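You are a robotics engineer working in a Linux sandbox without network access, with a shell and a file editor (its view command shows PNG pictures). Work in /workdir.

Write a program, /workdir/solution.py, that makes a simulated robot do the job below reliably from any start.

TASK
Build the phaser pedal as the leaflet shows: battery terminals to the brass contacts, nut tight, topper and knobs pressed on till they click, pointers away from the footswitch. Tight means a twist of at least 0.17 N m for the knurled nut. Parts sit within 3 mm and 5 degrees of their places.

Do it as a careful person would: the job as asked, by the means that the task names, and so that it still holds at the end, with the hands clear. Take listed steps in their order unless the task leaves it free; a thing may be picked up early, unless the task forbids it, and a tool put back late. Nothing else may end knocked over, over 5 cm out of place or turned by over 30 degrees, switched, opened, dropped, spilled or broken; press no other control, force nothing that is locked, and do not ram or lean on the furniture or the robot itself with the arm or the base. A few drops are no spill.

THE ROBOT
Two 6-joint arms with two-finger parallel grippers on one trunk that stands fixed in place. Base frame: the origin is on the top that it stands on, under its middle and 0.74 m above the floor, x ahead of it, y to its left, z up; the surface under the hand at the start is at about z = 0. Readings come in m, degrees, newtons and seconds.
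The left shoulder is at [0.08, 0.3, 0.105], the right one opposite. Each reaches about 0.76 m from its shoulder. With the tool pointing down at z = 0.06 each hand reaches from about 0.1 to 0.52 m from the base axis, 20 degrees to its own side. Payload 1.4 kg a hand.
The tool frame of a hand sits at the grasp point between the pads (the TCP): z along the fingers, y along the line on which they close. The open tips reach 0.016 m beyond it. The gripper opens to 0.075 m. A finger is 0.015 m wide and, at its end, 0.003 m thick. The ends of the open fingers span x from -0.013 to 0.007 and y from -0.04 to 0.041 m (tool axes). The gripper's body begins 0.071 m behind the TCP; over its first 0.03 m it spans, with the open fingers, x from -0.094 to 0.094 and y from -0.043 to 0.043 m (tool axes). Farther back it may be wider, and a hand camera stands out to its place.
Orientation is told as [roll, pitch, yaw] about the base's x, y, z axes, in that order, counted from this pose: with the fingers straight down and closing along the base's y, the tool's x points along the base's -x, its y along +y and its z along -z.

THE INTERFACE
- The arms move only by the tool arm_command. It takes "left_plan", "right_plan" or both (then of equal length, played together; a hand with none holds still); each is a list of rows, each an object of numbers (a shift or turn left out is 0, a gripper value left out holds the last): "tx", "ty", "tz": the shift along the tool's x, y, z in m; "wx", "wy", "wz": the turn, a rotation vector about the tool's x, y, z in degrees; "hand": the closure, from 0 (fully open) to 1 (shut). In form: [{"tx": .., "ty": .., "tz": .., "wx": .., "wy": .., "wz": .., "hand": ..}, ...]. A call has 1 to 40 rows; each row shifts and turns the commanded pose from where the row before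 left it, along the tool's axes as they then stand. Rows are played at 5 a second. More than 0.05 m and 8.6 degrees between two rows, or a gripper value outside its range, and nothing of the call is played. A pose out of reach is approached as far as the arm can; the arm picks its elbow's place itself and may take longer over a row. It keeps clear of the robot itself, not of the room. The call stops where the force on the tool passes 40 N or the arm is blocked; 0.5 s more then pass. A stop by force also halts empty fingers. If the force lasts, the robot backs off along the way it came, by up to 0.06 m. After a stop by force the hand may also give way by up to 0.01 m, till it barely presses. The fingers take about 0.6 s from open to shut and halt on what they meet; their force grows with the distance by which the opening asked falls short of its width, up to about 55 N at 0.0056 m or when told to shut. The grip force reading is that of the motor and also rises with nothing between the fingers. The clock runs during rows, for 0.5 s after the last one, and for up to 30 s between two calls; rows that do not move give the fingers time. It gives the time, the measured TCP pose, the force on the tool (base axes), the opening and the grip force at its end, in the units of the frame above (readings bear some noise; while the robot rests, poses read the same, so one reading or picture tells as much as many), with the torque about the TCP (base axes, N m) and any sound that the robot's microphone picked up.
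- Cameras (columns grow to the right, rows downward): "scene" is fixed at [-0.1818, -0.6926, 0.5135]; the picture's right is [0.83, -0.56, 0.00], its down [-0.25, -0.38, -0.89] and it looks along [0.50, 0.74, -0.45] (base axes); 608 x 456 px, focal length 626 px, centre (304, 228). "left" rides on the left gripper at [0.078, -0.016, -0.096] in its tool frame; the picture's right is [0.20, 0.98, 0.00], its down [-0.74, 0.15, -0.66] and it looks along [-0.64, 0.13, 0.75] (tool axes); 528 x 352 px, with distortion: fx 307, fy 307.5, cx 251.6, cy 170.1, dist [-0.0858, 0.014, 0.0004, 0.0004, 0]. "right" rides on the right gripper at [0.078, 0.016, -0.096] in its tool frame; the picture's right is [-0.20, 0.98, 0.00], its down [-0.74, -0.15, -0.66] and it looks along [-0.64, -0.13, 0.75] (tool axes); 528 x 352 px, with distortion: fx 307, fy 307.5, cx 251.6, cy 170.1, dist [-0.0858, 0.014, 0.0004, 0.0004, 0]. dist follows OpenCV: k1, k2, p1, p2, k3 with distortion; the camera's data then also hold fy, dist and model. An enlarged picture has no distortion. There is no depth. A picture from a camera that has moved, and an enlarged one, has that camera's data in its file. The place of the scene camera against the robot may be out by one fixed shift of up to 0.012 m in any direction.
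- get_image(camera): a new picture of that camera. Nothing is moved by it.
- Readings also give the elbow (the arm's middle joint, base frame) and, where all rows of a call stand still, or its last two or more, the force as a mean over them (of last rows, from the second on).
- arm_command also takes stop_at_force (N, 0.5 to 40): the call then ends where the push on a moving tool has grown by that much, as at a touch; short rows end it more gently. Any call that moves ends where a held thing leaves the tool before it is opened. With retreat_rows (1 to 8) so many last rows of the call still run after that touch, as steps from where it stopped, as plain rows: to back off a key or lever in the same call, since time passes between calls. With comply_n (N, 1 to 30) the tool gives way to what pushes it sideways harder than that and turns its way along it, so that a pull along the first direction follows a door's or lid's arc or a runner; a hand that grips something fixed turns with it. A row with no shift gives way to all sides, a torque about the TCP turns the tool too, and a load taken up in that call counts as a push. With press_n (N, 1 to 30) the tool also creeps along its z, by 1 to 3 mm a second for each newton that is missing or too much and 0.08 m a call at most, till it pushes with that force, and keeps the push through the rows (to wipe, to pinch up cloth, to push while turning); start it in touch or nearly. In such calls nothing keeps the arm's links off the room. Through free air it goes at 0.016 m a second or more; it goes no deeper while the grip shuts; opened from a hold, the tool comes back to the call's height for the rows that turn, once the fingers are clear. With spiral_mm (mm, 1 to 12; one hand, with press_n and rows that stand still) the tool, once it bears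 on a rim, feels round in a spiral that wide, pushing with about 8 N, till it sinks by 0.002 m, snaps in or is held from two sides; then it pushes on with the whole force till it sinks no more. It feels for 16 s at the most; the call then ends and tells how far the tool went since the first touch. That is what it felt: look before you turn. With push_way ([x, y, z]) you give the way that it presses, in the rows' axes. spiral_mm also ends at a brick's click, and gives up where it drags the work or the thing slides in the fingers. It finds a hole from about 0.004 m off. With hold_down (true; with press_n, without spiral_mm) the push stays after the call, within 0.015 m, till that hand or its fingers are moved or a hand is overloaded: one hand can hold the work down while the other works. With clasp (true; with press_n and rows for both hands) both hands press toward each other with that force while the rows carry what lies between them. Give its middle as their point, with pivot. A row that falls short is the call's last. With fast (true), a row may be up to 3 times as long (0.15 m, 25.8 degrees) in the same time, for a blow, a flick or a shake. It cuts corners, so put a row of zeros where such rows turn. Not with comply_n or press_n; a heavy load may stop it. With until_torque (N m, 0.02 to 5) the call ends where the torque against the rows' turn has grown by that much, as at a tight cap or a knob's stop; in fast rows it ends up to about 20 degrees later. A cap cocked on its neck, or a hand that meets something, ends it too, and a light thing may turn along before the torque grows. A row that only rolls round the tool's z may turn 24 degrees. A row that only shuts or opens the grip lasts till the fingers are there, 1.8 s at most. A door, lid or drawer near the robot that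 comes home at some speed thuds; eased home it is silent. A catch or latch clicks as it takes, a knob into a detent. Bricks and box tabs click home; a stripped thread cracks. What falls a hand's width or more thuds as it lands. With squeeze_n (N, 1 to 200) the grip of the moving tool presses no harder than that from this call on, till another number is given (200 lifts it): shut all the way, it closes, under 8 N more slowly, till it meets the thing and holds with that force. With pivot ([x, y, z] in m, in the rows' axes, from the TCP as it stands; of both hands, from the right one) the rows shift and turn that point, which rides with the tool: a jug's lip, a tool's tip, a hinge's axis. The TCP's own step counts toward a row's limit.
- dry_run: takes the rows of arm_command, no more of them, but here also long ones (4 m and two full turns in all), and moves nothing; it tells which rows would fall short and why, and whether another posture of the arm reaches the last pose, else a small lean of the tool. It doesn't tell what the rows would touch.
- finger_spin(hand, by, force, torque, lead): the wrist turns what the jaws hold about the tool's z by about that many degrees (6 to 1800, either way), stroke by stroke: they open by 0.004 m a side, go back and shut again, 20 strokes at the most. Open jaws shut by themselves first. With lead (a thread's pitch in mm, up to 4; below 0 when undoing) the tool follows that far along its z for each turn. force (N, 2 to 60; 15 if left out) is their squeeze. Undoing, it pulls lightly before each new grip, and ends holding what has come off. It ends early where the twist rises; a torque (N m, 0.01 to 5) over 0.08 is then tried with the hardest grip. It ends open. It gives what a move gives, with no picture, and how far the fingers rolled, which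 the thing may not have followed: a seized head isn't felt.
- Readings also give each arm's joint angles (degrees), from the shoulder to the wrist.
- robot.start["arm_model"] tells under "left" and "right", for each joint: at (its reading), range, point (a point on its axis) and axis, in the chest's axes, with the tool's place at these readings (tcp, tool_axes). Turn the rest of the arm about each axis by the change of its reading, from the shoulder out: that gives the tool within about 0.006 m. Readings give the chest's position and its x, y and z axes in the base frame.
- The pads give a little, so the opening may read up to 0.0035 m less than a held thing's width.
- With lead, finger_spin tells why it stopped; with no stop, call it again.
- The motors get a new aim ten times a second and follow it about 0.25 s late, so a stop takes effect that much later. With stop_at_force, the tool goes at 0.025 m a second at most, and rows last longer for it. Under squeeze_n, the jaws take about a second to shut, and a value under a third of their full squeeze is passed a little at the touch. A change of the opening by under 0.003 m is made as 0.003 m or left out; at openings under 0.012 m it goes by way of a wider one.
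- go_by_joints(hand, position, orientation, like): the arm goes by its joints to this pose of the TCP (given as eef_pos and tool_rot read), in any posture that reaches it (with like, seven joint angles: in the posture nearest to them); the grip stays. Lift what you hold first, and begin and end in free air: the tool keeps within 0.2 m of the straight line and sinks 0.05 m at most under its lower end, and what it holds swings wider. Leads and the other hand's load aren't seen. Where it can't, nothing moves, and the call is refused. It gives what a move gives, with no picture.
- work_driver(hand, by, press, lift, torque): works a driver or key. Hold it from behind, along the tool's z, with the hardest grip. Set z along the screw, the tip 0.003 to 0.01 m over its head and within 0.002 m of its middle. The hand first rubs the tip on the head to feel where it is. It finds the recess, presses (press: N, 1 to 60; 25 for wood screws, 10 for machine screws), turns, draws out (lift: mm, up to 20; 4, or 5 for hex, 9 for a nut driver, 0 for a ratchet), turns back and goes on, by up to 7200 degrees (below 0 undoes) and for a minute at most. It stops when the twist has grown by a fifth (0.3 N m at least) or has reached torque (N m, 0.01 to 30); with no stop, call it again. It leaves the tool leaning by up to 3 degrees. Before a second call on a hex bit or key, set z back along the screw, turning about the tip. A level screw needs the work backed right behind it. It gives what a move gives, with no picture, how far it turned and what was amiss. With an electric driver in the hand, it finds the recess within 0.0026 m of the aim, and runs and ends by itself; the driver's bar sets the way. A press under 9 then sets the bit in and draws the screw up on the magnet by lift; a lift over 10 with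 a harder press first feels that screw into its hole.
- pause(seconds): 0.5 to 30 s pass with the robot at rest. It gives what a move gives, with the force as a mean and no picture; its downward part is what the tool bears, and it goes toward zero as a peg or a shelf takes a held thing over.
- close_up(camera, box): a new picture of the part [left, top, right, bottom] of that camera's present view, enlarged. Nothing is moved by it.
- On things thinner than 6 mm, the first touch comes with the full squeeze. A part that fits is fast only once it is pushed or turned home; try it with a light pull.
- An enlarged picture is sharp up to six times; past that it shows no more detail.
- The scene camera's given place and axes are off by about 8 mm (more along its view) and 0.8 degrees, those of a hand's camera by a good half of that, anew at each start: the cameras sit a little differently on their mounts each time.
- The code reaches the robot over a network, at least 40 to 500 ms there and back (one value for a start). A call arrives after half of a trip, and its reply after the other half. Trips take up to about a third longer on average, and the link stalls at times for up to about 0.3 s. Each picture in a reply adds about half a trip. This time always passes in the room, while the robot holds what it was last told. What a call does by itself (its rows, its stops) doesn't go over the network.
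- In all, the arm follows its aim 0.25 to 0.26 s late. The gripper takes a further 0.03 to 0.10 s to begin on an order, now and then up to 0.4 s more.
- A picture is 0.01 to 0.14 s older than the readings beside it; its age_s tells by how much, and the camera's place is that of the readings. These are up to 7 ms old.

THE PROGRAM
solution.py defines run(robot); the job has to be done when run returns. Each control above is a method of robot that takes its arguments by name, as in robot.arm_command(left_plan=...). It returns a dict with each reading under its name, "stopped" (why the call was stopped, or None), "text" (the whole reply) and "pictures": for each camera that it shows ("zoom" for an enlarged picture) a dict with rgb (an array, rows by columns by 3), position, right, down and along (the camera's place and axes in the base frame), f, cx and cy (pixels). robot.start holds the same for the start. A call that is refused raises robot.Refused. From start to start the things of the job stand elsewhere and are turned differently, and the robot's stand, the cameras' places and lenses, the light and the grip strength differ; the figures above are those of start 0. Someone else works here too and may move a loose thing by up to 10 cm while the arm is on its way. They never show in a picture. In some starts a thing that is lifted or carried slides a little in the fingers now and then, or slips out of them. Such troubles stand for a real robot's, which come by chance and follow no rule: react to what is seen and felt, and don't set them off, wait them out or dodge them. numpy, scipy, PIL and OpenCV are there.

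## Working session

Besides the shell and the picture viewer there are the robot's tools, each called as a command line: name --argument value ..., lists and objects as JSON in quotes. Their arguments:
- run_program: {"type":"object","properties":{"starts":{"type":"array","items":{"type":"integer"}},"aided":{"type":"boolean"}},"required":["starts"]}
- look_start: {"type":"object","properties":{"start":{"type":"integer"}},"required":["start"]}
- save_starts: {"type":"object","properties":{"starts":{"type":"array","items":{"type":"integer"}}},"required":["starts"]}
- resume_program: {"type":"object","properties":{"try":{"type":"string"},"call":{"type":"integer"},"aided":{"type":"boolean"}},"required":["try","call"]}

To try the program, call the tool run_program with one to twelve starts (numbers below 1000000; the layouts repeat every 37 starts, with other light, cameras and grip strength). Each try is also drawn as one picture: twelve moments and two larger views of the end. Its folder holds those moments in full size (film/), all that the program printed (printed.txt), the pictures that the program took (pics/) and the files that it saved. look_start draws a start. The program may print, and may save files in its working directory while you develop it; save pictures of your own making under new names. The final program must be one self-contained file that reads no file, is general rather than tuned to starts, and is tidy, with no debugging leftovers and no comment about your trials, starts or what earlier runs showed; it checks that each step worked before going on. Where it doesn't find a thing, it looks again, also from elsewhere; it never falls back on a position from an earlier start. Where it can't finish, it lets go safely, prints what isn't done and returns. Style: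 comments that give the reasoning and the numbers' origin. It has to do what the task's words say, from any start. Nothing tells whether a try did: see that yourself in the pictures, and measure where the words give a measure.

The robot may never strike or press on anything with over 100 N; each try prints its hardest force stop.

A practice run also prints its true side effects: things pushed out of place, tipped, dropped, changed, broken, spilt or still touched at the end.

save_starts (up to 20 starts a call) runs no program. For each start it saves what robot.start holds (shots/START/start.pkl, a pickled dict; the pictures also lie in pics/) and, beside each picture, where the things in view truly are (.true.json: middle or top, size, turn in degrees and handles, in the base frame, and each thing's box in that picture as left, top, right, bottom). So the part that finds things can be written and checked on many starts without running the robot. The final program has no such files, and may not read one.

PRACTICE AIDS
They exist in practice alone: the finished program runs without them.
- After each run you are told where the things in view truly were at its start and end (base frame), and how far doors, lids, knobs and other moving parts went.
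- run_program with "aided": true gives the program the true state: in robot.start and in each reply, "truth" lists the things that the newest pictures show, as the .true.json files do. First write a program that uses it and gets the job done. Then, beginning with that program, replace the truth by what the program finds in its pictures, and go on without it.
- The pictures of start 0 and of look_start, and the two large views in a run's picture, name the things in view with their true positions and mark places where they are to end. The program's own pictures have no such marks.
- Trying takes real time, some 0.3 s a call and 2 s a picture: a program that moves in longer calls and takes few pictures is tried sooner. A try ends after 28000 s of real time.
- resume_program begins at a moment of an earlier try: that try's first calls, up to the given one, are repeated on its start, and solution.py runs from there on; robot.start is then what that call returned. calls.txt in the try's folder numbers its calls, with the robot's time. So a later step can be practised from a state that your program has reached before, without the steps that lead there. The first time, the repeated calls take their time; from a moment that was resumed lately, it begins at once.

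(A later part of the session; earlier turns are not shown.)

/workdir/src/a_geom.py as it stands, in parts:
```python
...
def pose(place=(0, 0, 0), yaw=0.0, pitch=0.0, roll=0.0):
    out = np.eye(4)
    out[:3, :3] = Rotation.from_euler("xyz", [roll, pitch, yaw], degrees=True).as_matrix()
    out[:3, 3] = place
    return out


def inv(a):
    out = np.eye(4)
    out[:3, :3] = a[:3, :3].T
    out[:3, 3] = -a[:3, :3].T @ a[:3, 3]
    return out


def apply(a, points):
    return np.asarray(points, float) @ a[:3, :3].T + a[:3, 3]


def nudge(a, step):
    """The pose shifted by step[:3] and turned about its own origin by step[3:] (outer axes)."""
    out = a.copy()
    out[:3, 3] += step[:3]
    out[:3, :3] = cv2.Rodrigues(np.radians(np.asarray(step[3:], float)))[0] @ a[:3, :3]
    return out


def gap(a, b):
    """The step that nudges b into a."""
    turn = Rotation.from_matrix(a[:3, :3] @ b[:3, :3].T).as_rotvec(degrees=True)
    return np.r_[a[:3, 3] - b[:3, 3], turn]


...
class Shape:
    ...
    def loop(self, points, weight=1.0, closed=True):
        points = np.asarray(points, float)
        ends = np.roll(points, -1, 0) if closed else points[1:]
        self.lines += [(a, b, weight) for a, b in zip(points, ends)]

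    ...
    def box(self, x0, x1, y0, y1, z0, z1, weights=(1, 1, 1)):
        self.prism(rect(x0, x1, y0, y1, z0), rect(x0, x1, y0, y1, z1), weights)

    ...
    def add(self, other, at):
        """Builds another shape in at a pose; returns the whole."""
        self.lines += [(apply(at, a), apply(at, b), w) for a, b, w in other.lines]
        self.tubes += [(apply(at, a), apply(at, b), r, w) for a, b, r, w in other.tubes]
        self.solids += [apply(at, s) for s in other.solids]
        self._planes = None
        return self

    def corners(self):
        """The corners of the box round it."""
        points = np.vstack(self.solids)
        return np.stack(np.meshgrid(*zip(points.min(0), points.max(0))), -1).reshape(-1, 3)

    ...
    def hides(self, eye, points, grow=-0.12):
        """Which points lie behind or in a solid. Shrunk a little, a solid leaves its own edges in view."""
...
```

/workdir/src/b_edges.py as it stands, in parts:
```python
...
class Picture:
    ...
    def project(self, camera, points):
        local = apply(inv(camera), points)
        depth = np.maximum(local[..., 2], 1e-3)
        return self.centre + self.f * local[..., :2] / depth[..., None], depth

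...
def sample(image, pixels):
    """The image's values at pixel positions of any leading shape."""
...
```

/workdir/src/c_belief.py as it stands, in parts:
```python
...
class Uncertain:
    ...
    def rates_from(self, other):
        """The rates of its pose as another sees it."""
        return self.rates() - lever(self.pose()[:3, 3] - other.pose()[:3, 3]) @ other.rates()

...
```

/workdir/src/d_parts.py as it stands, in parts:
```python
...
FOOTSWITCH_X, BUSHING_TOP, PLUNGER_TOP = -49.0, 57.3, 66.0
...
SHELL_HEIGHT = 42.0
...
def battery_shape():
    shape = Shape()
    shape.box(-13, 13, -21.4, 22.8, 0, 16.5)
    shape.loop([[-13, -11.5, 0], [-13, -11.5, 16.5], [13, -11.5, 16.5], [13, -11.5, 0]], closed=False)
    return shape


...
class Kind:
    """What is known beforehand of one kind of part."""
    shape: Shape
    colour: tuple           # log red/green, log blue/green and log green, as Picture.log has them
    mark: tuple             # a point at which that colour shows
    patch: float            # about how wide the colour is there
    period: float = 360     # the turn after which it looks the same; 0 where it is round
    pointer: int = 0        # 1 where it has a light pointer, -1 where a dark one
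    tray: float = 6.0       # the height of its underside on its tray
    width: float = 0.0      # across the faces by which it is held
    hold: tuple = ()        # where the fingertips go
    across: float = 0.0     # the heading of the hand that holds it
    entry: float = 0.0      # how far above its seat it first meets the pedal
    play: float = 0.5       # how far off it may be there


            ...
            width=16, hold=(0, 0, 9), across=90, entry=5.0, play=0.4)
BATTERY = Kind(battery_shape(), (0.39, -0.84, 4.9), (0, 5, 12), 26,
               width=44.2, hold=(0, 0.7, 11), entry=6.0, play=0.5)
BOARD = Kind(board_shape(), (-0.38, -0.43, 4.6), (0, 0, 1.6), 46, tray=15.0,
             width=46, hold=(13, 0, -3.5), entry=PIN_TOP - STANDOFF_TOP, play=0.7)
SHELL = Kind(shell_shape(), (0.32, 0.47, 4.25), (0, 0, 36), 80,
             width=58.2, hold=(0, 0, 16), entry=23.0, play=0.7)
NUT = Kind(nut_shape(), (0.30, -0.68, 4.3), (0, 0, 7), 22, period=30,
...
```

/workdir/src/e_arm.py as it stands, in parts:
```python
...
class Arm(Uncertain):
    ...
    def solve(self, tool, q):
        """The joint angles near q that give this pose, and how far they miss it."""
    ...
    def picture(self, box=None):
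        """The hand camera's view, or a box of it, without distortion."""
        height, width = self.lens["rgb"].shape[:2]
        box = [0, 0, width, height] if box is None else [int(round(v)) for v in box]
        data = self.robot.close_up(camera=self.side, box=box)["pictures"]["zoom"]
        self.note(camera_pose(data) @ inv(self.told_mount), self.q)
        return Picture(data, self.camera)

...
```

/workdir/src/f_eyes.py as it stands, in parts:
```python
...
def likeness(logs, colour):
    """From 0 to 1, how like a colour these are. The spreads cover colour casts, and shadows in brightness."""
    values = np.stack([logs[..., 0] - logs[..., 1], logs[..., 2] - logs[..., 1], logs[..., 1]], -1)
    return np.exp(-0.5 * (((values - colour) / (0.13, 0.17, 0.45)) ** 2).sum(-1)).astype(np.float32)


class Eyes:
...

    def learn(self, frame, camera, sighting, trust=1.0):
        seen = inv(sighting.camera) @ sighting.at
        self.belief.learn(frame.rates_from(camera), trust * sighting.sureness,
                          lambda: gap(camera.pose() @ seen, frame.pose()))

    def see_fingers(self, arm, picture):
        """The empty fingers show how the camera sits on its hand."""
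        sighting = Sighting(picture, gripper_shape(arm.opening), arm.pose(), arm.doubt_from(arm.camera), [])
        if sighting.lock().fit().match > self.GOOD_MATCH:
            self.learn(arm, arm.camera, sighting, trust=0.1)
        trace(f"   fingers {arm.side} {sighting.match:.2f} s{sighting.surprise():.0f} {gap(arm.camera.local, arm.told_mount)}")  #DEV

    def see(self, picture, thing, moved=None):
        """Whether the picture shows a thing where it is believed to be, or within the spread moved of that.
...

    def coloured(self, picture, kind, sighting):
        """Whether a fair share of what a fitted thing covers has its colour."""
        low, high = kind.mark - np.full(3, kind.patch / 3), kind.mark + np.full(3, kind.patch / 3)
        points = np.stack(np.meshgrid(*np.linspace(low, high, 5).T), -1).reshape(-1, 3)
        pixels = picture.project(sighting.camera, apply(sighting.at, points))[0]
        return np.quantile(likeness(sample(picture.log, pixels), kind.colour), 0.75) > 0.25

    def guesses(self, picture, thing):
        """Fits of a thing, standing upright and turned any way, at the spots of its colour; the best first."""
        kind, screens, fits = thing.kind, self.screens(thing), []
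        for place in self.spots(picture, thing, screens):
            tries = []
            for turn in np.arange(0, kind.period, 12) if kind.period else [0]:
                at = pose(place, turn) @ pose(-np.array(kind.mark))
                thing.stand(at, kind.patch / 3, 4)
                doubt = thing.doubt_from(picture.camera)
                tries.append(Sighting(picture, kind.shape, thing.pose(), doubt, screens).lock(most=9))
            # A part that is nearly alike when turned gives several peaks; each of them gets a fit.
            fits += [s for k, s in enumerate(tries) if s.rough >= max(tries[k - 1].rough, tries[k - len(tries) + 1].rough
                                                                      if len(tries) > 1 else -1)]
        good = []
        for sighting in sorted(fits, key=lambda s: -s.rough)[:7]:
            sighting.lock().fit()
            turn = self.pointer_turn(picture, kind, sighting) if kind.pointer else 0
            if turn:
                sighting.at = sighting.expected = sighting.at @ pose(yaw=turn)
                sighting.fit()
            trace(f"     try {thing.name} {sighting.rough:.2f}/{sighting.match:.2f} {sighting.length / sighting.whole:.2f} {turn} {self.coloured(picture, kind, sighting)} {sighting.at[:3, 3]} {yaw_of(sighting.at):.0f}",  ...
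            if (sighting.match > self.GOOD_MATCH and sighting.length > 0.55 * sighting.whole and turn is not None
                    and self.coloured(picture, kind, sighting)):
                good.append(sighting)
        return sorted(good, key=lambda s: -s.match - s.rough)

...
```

```bash
cd /workdir && python3 - <<'E'
s=open('src/d_parts.py').read()
s=s.replace('''    shape.box(-13, 13, -21.4, 22.8, 0, 16.5)
    shape.loop([[-13, -11.5, 0], [-13, -11.5, 16.5], [13, -11.5, 16.5], [13, -11.5, 0]], closed=False)
''','''    shape.box(-12.8, 12.8, -21.1, 22.5, 0, 16.3)
    shape.loop([[-12.8, -11.4, 0], [-12.8, -11.4, 16.3], [12.8, -11.4, 16.3], [12.8, -11.4, 0]], closed=False)
''')
s=s.replace('''    period: float = 360 ''','''    dark: tuple = ()        # a point that is darker than that colour, and tells which way round it is
    period: float = 360 ''')
s=s.replace("(0, 5, 12), 26,\n","(0, 5, 12), 26, dark=(0, -16, 16.5),\n").replace("(0, 0, 36), 80,\n","(0, 0, 36), 80, dark=(FOOTSWITCH_X, 0, SHELL_HEIGHT),\n")
open('src/d_parts.py','w').write(s)
s=open('src/f_eyes.py').read()
old=s[s.index('    def coloured(self'):s.index('    def guesses(self')]
s=s.replace(old,'''    def coloured(self, picture, kind, sighting):
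        """Whether a fitted thing has its colour over a fair share, and its dark place in view."""
        def logs(middle, reach):
            points = np.stack(np.meshgrid(*np.linspace(np.subtract(middle, reach), np.add(middle, reach), 5).T), -1)
            return sample(picture.log, picture.project(sighting.camera, apply(sighting.at, points.reshape(-1, 3)))[0])

        patch = logs(kind.mark, kind.patch / 3)
        if kind.dark:
            place = apply(sighting.at, [kind.dark])
            for shape, at, _ in sighting.screens:
                if shape.hides(apply(inv(at), sighting.camera[:3, 3]), apply(inv(at), place), 2.0)[0]:
                    return False
            if np.median(logs(kind.dark, 2)[:, 0]) > np.median(patch[:, 0]) - 0.35:
                return False
        return np.quantile(likeness(patch, kind.colour), 0.75) > 0.25

''')
s=s.replace("sighting.length > 0.55 * sighting.whole","sighting.length > 0.7 * sighting.whole")
old=s[s.index('    def learn(self, frame'):s.index('    def see_fingers')]
s=s.replace(old,'''    def learn(self, frame, camera, sighting, trust=1.0):
        """Hands a fit to the belief. A distance that is told from a size is no better than that size: 0.1 mm."""
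        ray = sighting.at[:3, 3] - sighting.camera[:3, 3]
        flaws = np.diag([0.03, 0.03, 0.03, 0.1, 0.1, 0.1]) ** 2
        flaws[:3, :3] += np.outer(ray, ray) * (0.001 + 0.1 / np.ptp(sighting.shape.corners(), axis=0).max()) ** 2
        firmness = np.linalg.inv(sighting.doubt)
        soften = trust * np.linalg.inv(np.eye(6) + sighting.sureness @ flaws)
        pull = (sighting.sureness + firmness) @ gap(sighting.at, sighting.expected)
        sureness = soften @ sighting.sureness
        seen = inv(sighting.camera) @ nudge(sighting.expected, np.linalg.solve(sureness + firmness, soften @ pull))
        self.belief.learn(frame.rates_from(camera), sureness, lambda: gap(camera.pose() @ seen, frame.pose()))

''')
s=s.replace('''            fits += [s for k, s in enumerate(tries) if s.rough >= max(tries[k - 1].rough, tries[k - len(tries) + 1].rough
                                                                      if len(tries) > 1 else -1)]
''','''            rough = np.array([sighting.rough for sighting in tries])
            fits += [tries[k] for k in np.nonzero(rough >= np.maximum(np.roll(rough, 1), np.roll(rough, -1)))[0]]
''')
open('src/f_eyes.py','w').write(s)
E
python3 tmp/t3.py; python3 tmp/t3.py 2 start13 | grep -A6 -B3 -E "shell" | head -40
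```

```text
start10 base lB -7,-4,0,-1 | boar lA1 -5,-4,-1,-0 | battery MISSING | jack lA -2,-3,-4,2 | jack lA -2,-4,-6,2 | shel rA -8,-5,-1,0 | nut rA -8,-5,-1,0 | topp rA -9,-5,-1,0 | knob MISSING | knob rA -8,-5,-2,-4 | knob rA -10,-5,-0,1 |  7s
start13 base lB -9,0,0,1 | boar lA -11,-0,-2,0 | batt lA -9,1,-4,1 | jack lA -10,1,-5,1 | jack lA -12,-0,-1,1 | shel rA -8,1,-2,0 | nut rA -7,1,-2,0 | topp rA -8,0,-1,-0 | knob rA -8,1,-1,1 | knob rA -7,1,-2,2 | knob MISSING |  8s
start15 base lB 15,-12,0,-3 | boar lA1 14,-9,3,-4 | batt lA 15,-14,1,-2 | jack lA 22,-11,-3,-1 | jack lA 21,-7,-1,-3 | shell MISSING | nut rA 6,-12,-2,-2 | topp rA 3,-14,-1,-0 | knob rA 4,-17,-2,-3 | knob rA 5,-17,-1,-1 | knob rA 5,-15,-1,-0 |  8s
start18 base lB 3,-6,0,-2 | boar lA 6,-6,-2,-2 | batt lA 9,-8,-5,-1 | jack lA 10,-6,-5,-1 | jack lA 7,-6,-2,-1 | shel rA 0,-6,-2,-2 | nut rA -1,-5,-2,-1 | topp rA -3,-6,-1,0 | knob rA -3,-7,0,-2 | knob rA 0,-7,-3,-1 | knob rA -0,-6,-2,2 |  8s
_start2 base lB -0,-5,0,-0 | boar lA -2,-2,-3,-0 | battery MISSING | jack lA 2,-2,-6,1 | jack lA 0,-1,-5,1 | shell MISSING | nut rA -1,-5,-1,-1 | topp rA -2,-5,0,-0 | knob rA 1,-7,-3,8 | knob rA 2,-7,-4,-5 | knob rA -2,-6,-0,3 |  7s
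start37 base lB -12,-0,0,0 | boar lA -14,0,-1,0 | batt lA -14,1,-2,0 | jack lA -14,0,-2,1 | jack lA -15,0,-1,0 | shel rA -10,-1,-2,0 | nut rA -10,-1,-2,-0 | topp rA -10,-1,-1,-0 | knob rA -10,-1,-2,-1 | knob rA -9,-1,-3,1 | knob rA -10,-1,-1,3 |  8s
_start5 base lB -1,-2,0,-1 | boar lA -1,-0,-0,-1 | batt lA 3,-3,-4,-0 | jack lA 0,-0,-2,1 | jack lA 0,-1,-1,1 | shell MISSING | nut rA -4,-3,-2,-1 | topp rA -4,-4,-2,-0 | knob rA -4,-4,-2,-2 | knob rA -2,-5,-4,6 | knob rA1 -3,-4,-3,2 |  7s
_start7 base rB 4,-4,0,-1 | boar lA -14,-0,2,-2 | battery MISSING | jack lA -9,1,-1,-1 | jack lA -7,-2,-3,-1 | shel rA 3,-6,-3,-2 | nut rA -1,-5,-2,-1 | topp rA -2,-5,-1,0 | knob rA 0,-7,-4,-3 | knob rA 0,-8,-3,0 | knob rA1 -1,-5,-1,3 |  6s
   found base l0 0.46/0.76 at [222.89 -13.69  -0.  ] -4.8
   fingers right 0.82 s5 [ 6.57 -2.15 -5.22 -0.58  0.1  -0.21]
   see base r0 0.48/0.76 s7 len 1459 d[19.03  8.31 10.05  1.78 -1.89 -6.61]
     try shell 0.43/0.65 0.76 0 False [ 210.92 -138.98    3.51] 1
     try shell 0.44/0.64 0.76 0 False [ 209.8  -138.9     3.15] -179
     try shell 0.51/0.84 0.81 0 True [ 243.08 -138.47    3.82] 1
     try shell 0.35/0.73 0.86 0 False [ 242.98 -138.54    3.96] -179
     try shell 0.21/0.23 0.52 0 False [ 287.17 -102.04    3.78] -160
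     try shell 0.18/0.28 0.69 0 False [ 290.97 -187.3     1.03] 48
     try shell 0.23/0.41 0.85 0 False [ 270.29 -182.39    5.94] 93
     try shell 0.44/0.68 0.68 0 False [ 213.36 -138.79    3.37] 1
     try shell 0.46/0.65 0.68 0 False [ 212.03 -138.8     3.23] -179
     try shell 0.35/0.69 0.80 0 True [ 244.91 -138.1     2.88] 1
     try shell 0.35/0.52 0.85 0 False [ 249.24 -137.75    1.71] -179
     try shell 0.16/0.25 0.71 0 False [ 299.33 -130.72   -1.52] 50
     try shell 0.24/0.42 0.92 0 False [ 198.92 -146.7     5.41] 93
     try shell 0.24/0.36 0.84 0 False [ 271.41 -185.21    7.95] -96
   found shell r0 0.35/0.84 at [ 242.43 -139.5     4.79] 0.7
     try nut 0.57/0.79 1.00 0 True [ 182.57 -198.96    5.76] 28
     try nut 0.56/0.77 1.00 0 True [ 182.9  -198.96    5.18] 8
     try nut 0.28/0.48 0.94 0 False [270.4   -4.07   1.85] 8
     try nut 0.19/0.31 0.73 0 True [ 142.12 -428.65    1.12] 9
     try nut 0.08/0.27 1.00 0 True [ 195.57 -434.3     6.36] -3
     try nut 0.59/0.83 1.00 0 True [ 183.39 -198.81    4.  ] 0
--
     try knob 0.25/0.31 0.86 None False [ 210.63 -241.72    9.27] 16
     try knob 0.20/0.55 1.00 None True [235.27 -39.36  12.18] 19
     try knob 0.26/0.28 0.77 None False [ 212.45 -242.36    6.35] 14
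   see shell r0 0.59/0.83 s6 len 563 d[-0.   -0.15  0.07  0.05 -0.02 -0.09]
   see nut r0 0.59/0.83 s0 len 165 d[ 0.05  0.   -0.16  0.03  0.02 -0.05]
   see topper r0 0.61/0.85 s0 len 103 d[-0.09  0.03  0.16 -0.   -0.   -1.27]
   see knob r0 0.48/0.83 s0 len 145 d[-0.42  0.07  0.57 -0.04 -0.02 -0.08]
   see knob r0 0.48/0.84 s0 len 142 d[ 0.06 -0.   -0.09 -0.03 -0.04 -0.05]
     try knob 0.26/0.00 0.00 None False [ 275.71 -242.75    2.6 ] -1
     try knob 0.36/0.00 0.00 None False [ 276.27 -243.08    2.15] -0
--
   see base r0 0.38/0.76 s14 len 1778 d[-1.58  5.41  0.44  0.47  0.1  -0.17]
   see board r0 0.19/0.74 s5 len 101 d[ 0.42 -2.46 -2.31  0.06  0.02 -0.07]
   see jack r0 0.44/0.72 s3 len 107 d[-0.43 -0.05  1.77  0.05 -0.05 -0.25]
   see shell r0 0.62/0.84 s10 len 509 d[ 0.33  0.47 -1.33  0.15 -0.36 -0.04]
```

```bash
cd /workdir && ls -la . src tmp && wc -l src/*.py && cat src/a_geom.py src/b_edges.py
```

```text
.:
total 92
drwxr-xr-x  8 agent agent  4096 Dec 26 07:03 .
drwxr-xr-x 22 root  root   4096 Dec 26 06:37 ..
-rw-r--r--  1 agent agent  2395 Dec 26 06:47 ba0.py
-rw-r--r--  1 agent agent   220 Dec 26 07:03 build.py
-rw-r--r--  1 agent agent  4347 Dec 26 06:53 fitgeo.py
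-rw-r--r--  1 agent agent  1779 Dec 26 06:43 lib0.py
-rw-r--r--  1 agent agent  5025 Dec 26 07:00 models_p.py
-rw-r--r--  1 agent agent   883 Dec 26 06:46 mont.py
drwxr-xr-x  2 agent agent  4096 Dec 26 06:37 pics
drwxr-xr-x 32 agent agent  4096 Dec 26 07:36 runs
drwxr-xr-x 22 agent agent  4096 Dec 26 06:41 shots
-rw-r--r--  1 agent agent 25979 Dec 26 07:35 solution.py
drwxr-xr-x  2 agent agent  4096 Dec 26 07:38 src
drwxr-xr-x  3 agent agent  4096 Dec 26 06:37 start0
drwxr-xr-x  2 agent agent  4096 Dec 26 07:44 tmp

src:
total 72
drwxr-xr-x 2 agent agent  4096 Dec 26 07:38 .
drwxr-xr-x 8 agent agent  4096 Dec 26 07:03 ..
-rw-r--r-- 1 agent agent  6676 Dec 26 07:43 a_geom.py
-rw-r--r-- 1 agent agent  7170 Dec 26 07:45 b_edges.py
-rw-r--r-- 1 agent agent  4583 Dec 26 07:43 c_belief.py
-rw-r--r-- 1 agent agent  7653 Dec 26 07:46 d_parts.py
-rw-r--r-- 1 agent agent 10257 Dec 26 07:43 e_arm.py
-rw-r--r-- 1 agent agent 17240 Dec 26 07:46 f_eyes.py

tmp:
total 41220
drwxr-xr-x 2 agent agent     4096 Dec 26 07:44 .
drwxr-xr-x 8 agent agent     4096 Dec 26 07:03 ..
-rw-r--r-- 1 agent agent   144888 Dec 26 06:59 007_start3.pkl
-rw-r--r-- 1 agent agent   151633 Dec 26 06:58 007_start8.pkl
-rw-r--r-- 1 agent agent  3561041 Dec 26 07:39 a.png
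-rw-r--r-- 1 agent agent      513 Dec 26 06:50 an.py
-rw-r--r-- 1 agent agent  1966289 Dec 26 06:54 b.png
-rw-r--r-- 1 agent agent     1680 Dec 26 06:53 basefit.pkl
-rw-r--r-- 1 agent agent     1878 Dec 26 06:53 basefit2.pkl
-rw-r--r-- 1 agent agent     1101 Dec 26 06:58 cal.py
-rw-r--r-- 1 agent agent     2104 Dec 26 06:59 cal2.py
-rw-r--r-- 1 agent agent      770 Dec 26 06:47 cams0.pkl
-rw-r--r-- 1 agent agent      637 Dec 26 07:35 exp.py
-rw-r--r-- 1 agent agent     1153 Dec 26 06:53 fb.py
-rw-r--r-- 1 agent agent     3016 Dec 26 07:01 fg.py
-rw-r--r-- 1 agent agent    20641 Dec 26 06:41 layouts.txt
-rw-r--r-- 1 agent agent     1374 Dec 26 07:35 mock.py
-rw-r--r-- 1 agent agent      498 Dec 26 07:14 pl.py
-rw-r--r-- 1 agent agent      510 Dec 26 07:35 reach.py
-rw-r--r-- 1 agent agent  2711825 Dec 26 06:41 sc0.png
-rw-r--r-- 1 agent agent  2823185 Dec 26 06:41 sc12.png
-rw-r--r-- 1 agent agent   954345 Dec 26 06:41 sc18.png
-rw-r--r-- 1 agent agent  2739275 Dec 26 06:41 sc6.png
-rw-r--r-- 1 agent agent 27034429 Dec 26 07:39 survey.pkl
-rw-r--r-- 1 agent agent     2861 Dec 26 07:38 t1.py
-rw-r--r-- 1 agent agent     1162 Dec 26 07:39 t2.py
-rw-r--r-- 1 agent agent     2165 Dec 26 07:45 t3.py
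-rw-r--r-- 1 agent agent     1590 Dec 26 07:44 t4.py
  170 src/a_geom.py
  125 src/b_edges.py
  110 src/c_belief.py
  176 src/d_parts.py
  211 src/e_arm.py
  285 src/f_eyes.py
 1077 total
import cv2
import numpy as np
from scipy.spatial import ConvexHull
from scipy.spatial.transform import Rotation


# ---------------------------------------------------------------------------------------------
# Poses. Everything inside the program is in millimetres and degrees; a pose is a 4 x 4 matrix.
# ---------------------------------------------------------------------------------------------

def pose(place=(0, 0, 0), yaw=0.0, pitch=0.0, roll=0.0):
    out = np.eye(4)
    out[:3, :3] = Rotation.from_euler("xyz", [roll, pitch, yaw], degrees=True).as_matrix()
    out[:3, 3] = place
    return out


def inv(a):
    out = np.eye(4)
    out[:3, :3] = a[:3, :3].T
    out[:3, 3] = -a[:3, :3].T @ a[:3, 3]
    return out


def apply(a, points):
    return np.asarray(points, float) @ a[:3, :3].T + a[:3, 3]


def nudge(a, step):
    """The pose shifted by step[:3] and turned about its own origin by step[3:] (outer axes)."""
    out = a.copy()
    out[:3, 3] += step[:3]
    out[:3, :3] = cv2.Rodrigues(np.radians(np.asarray(step[3:], float)))[0] @ a[:3, :3]
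    return out


def gap(a, b):
    """The step that nudges b into a."""
    turn = Rotation.from_matrix(a[:3, :3] @ b[:3, :3].T).as_rotvec(degrees=True)
    return np.r_[a[:3, 3] - b[:3, 3], turn]


def wrap(angle, period=360.0):
    return (angle + period / 2) % period - period / 2


def yaw_of(a):
    """The heading of a pose, taken from its y axis so that it also serves a hand that points down."""
    return np.degrees(np.arctan2(-a[0, 1], a[1, 1]))


def tilt_of(a):
    return np.degrees(np.arccos(np.clip(a[2, 2], -1, 1)))


def lifted(a, height):
    return nudge(a, [0, 0, height, 0, 0, 0])


def norm(v):
    return float(np.linalg.norm(v))


# The tool's axes with the fingers straight down, closing along y.
DOWN = np.diag([-1.0, 1.0, -1.0, 1.0])


def hand_pose(place, yaw=0.0, pitch=0.0, roll=0.0):
    """A tool pose: fingers down, leaning by pitch and roll in its own heading yaw."""
    return pose(place, yaw, pitch, roll) @ DOWN


# ---------------------------------------------------------------------------------------------
# Shapes: the edges that a thing shows in a picture, and convex solids that hide what is behind.
# ---------------------------------------------------------------------------------------------

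def ring(x, y, z, radius, sides=24, phase=0.0):
    angle = np.radians(phase) + np.arange(sides) * 2 * np.pi / sides
    return np.c_[x + radius * np.cos(angle), y + radius * np.sin(angle), np.full(sides, float(z))]


def rect(x0, x1, y0, y1, z):
    return np.array([[x0, y0, z], [x1, y0, z], [x1, y1, z], [x0, y1, z]], float)


class Shape:
    def __init__(self):
        self.lines = []     # (start, end, weight) of every sharp edge
        self.tubes = []     # (start, end, radius, weight): their outline depends on the view
        self.solids = []    # corner points of convex solids
        self._planes = None

    def loop(self, points, weight=1.0, closed=True):
        points = np.asarray(points, float)
        ends = np.roll(points, -1, 0) if closed else points[1:]
        self.lines += [(a, b, weight) for a, b in zip(points, ends)]

    def solid(self, *points):
        self.solids.append(np.vstack(points))

    def prism(self, low, high, weights=(1, 1, 1)):
        """A convex solid between two outlines; the weights are of its lower, upright and upper edges."""
        self.solid(low, high)
        if weights[0]:
            self.loop(low, weights[0])
        if weights[1]:
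            self.lines += [(a, b, weights[1]) for a, b in zip(low, high)]
        if weights[2]:
            self.loop(high, weights[2])

    def box(self, x0, x1, y0, y1, z0, z1, weights=(1, 1, 1)):
        self.prism(rect(x0, x1, y0, y1, z0), rect(x0, x1, y0, y1, z1), weights)

    def post(self, x, y, z0, z1, radius, weights=(1, 1, 1)):
        """An upright cylinder."""
        self.prism(ring(x, y, z0, radius), ring(x, y, z1, radius), (weights[0], 0, weights[2]))
        self.tubes.append((np.array([x, y, z0], float), np.array([x, y, z1], float), radius, weights[1]))

    def add(self, other, at):
        """Builds another shape in at a pose; returns the whole."""
        self.lines += [(apply(at, a), apply(at, b), w) for a, b, w in other.lines]
        self.tubes += [(apply(at, a), apply(at, b), r, w) for a, b, r, w in other.tubes]
        self.solids += [apply(at, s) for s in other.solids]
        self._planes = None
        return self

    def corners(self):
        """The corners of the box round it."""
        points = np.vstack(self.solids)
        return np.stack(np.meshgrid(*zip(points.min(0), points.max(0))), -1).reshape(-1, 3)

    def segments(self, eye):
        """Starts, ends and weights of all edges as seen from the point eye, hidden ones included."""
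        found = list(self.lines)
        for a, b, radius, weight in self.tubes:
            axis = (b - a) / norm(b - a)
            toward = (eye - a) - axis * ((eye - a) @ axis)
            cos = min(radius / norm(toward), 1.0)
            toward = toward / norm(toward)
            for side in (-1, 1):
                out = radius * (cos * toward + side * np.sqrt(1 - cos * cos) * np.cross(axis, toward))
                found.append((a + out, b + out, weight))
        if not found:
            return np.zeros((0, 3)), np.zeros((0, 3)), np.zeros(0)
        return tuple(np.array(column, float) for column in zip(*found))

    def hides(self, eye, points, grow=-0.12):
        """Which points lie behind or in a solid. Shrunk a little, a solid leaves its own edges in view."""
        if self._planes is None:
            self._planes = []
            for corners in self.solids:
                middle = corners.mean(0)
                planes = np.unique(ConvexHull(corners).equations.round(6), axis=0)
                self._planes.append((planes, middle, np.linalg.norm(corners - middle, axis=1).max()))
        rays = points - eye
        length2 = (rays * rays).sum(1)
        hidden = np.zeros(len(points), bool)
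        for planes, middle, radius in self._planes:
            to_middle = middle - eye
            miss2 = to_middle @ to_middle - (rays @ to_middle) ** 2 / length2
            near = np.nonzero((miss2 < (radius + 2 * abs(grow)) ** 2) & ~hidden)[0]
            if not len(near):
                continue
            rate = rays[near] @ planes[:, :3].T
            rate[np.abs(rate) < 1e-9] = 1e-9
            cross = -(planes[:, :3] @ eye + planes[:, 3] - grow) / rate
            enter = np.where(rate < 0, cross, 0).max(1)
            leave = np.where(rate > 0, cross, 1).min(1)
            hidden[near] = enter < leave
        return hidden
from a_geom import *


# ---------------------------------------------------------------------------------------------
# Pictures, and fitting shapes to their edges.
# ---------------------------------------------------------------------------------------------

MARGIN = 70     # the farthest shift of an outline in a search, in half pixels


class Picture:
    """A picture without distortion, and the frame of the camera that took it."""

    def __init__(self, data, camera):
        self.camera = camera
        self.rgb = np.ascontiguousarray(data["rgb"])
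        self.f, self.centre = float(data["f"]), np.array([data["cx"], data["cy"]]) - 0.5
        self.size = np.array(self.rgb.shape[1::-1])
        # In logarithms an edge is as strong in a shadow as in the light; the offset calms the grain.
        self.log = np.log(cv2.GaussianBlur(self.rgb.astype(np.float32), (0, 0), 0.8) + 24.0)
        # But the lens blurs the light itself: only there does an edge stay in its place.
        self.light = cv2.GaussianBlur((self.rgb.astype(np.float32) / 255) ** 1.8, (0, 0), 0.8)
        self._maps = None
        self.number = data.get("number", 0)     #DEV

    def project(self, camera, points):
        local = apply(inv(camera), points)
        depth = np.maximum(local[..., 2], 1e-3)
        return self.centre + self.f * local[..., :2] / depth[..., None], depth

    def inside(self, pixels, margin=3):
        return np.all((pixels >= margin) & (pixels <= self.size - 1 - margin), axis=-1)

    def edge_maps(self):
        """At half size, for each of eight directions: how surely such an edge is near, less the clutter there."""
        if self._maps is None:
            gx, gy = cv2.Sobel(self.log, -1, 1, 0) / 8, cv2.Sobel(self.log, -1, 0, 1) / 8
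            maps = []
            for angle in np.arange(8) * np.pi / 8:
                cos, sin = np.float32(np.cos(angle)), np.float32(np.sin(angle))
                slope = np.linalg.norm(cos * gx + sin * gy, axis=2) - np.linalg.norm(cos * gy - sin * gx, axis=2)
                slope = np.maximum(slope, 0) ** 2
                near = cv2.GaussianBlur(cv2.dilate(slope / (slope + 0.03 ** 2), np.ones((3, 3))), (0, 0), 1.2)
                maps.append(cv2.resize(near, tuple(self.size // 2), interpolation=cv2.INTER_AREA))
            maps = np.array(maps)
            self._maps = np.pad(maps - 0.7 * maps.mean(0), ((0, 0), (MARGIN, MARGIN), (MARGIN, MARGIN)))
        return self._maps


def sample(image, pixels):
    """The image's values at pixel positions of any leading shape."""
    flat = pixels.reshape(-1, 2).astype(np.float32)
    count, width = len(flat), 1024
    grid = np.zeros((-(-max(count, 1) // width) * width, 2), np.float32)
    grid[:count] = flat
    values = cv2.remap(image, grid.reshape(-1, width, 2), None, cv2.INTER_LINEAR, borderMode=cv2.BORDER_REPLICATE)
    return values.reshape((-1,) + image.shape[2:])[:count].reshape(pixels.shape[:-1] + image.shape[2:])


class Outline:
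    """Points a few pixels apart on the edges of one thing that a picture should show."""

    def __init__(self, picture, camera, shape, at, screens, spacing=4.0):
        eye = apply(inv(at), camera[:3, 3])
        starts, ends, weights = shape.segments(eye)
        a, depth_a = picture.project(camera, apply(at, starts))
        b, depth_b = picture.project(camera, apply(at, ends))
        length = np.linalg.norm(b - a, axis=1) * (np.minimum(depth_a, depth_b) > 20) * (weights > 0)
        count = np.minimum(np.ceil(length / spacing), 300).astype(int)
        index = np.repeat(np.arange(len(count)), count)
        part = (np.arange(count.sum()) - np.repeat(np.cumsum(count) - count, count) + 0.5) / count[index]
        points = starts[index] + part[:, None] * (ends - starts)[index]
        world = apply(at, points)
        pixels, depth = picture.project(camera, world)
        keep = ~shape.hides(eye, points)
        weights = (weights * np.minimum(length / np.maximum(count, 1) / spacing, 1))[index]
        self.spacing = spacing
        self.whole = max(spacing * (weights * depth)[keep].sum() / picture.f, 1.0)      # mm, were nothing in the way
        keep &= picture.inside(pixels)
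        for other, other_at, grow in screens:
            back = inv(other_at)
            keep[keep] = ~other.hides(apply(back, camera[:3, 3]), apply(back, world[keep]), grow)
        self.index, self.part = index[keep], part[keep]     #DEV
        self.points, self.pixels, self.depth, self.weights = points[keep], pixels[keep], depth[keep], weights[keep]
        along = (b - a)[index[keep]] / length[index[keep], None]
        self.normals = np.c_[-along[:, 1], along[:, 0]]

    def length(self, picture):
        """How much of it is in view, in millimetres."""
        return self.spacing * (self.weights * self.depth).sum() / picture.f

    def profiles(self, picture, reach):
        """The edge strength across each point, in pixel steps from -reach to reach."""
        steps = np.arange(-reach - 1, reach + 2)
        across = self.pixels[:, None] + steps[None, :, None] * self.normals[:, None]
        along = np.c_[self.normals[:, 1], -self.normals[:, 0]][:, None] * 1.5
        before, here, after = (sample(picture.log, across + k * along) for k in (-1, 0, 1))
        mean = (before + here + after) / 3
        slope = np.linalg.norm(mean[:, 2:] - mean[:, :-2], axis=2) / 2
        # An edge that runs across the expected one does not count.
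        askew = np.linalg.norm(after - before, axis=2)[:, 1:-1] / 3
        return np.maximum(slope - askew, 0) * picture.inside(across[:, 1:-1], 1)

    def find_edges(self, picture, reach, most=4):
        """Notes, for each point, where the strongest edges across it lie and how much they are trusted."""
        strength = self.profiles(picture, reach + 1)
        left, mid, right = strength[:, :-2], strength[:, 1:-1], strength[:, 2:]
        peaks = np.where((mid >= left) & (mid > right), mid, 0)
        best = np.argsort(-peaks, axis=1)[:, :most]
        peaks = np.take_along_axis(peaks, best, 1)
        # Each edge is placed at the middle of the steepest part of the light's slope there.
        steps = (best - reach)[..., None] + np.arange(-2.5, 2.6, 0.5)
        light = sample(picture.light, self.pixels[:, None, None] + steps[..., None] * self.normals[:, None, None])
        slope = np.linalg.norm(light[:, :, 2:] - light[:, :, :-2], axis=-1)
        steep = np.maximum(slope - 0.7 * slope[..., 1:-1].max(-1, keepdims=True), 0) + 1e-9
        self.found = (self.pixels * self.normals).sum(1)[:, None] + (steep * steps[..., 1:-1]).sum(-1) / steep.sum(-1)
        # Grain makes slopes of about 0.01 a pixel; from 0.04 on an edge is surely one.
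        self.trust = peaks ** 2 / (peaks ** 2 + 0.03 ** 2)

    def match(self, pixels, spread):
        """The distance from each point to its likeliest edge, and the weight of that match."""
        miss = self.found - (pixels * self.normals).sum(1)[:, None]
        belief = self.trust * np.exp(-0.5 * (miss / np.reshape(spread, (-1, 1))) ** 2)
        total = belief.sum(1)
        return (belief * miss).sum(1) / (total + 1e-12), self.weights * total / (total + 0.15)
```

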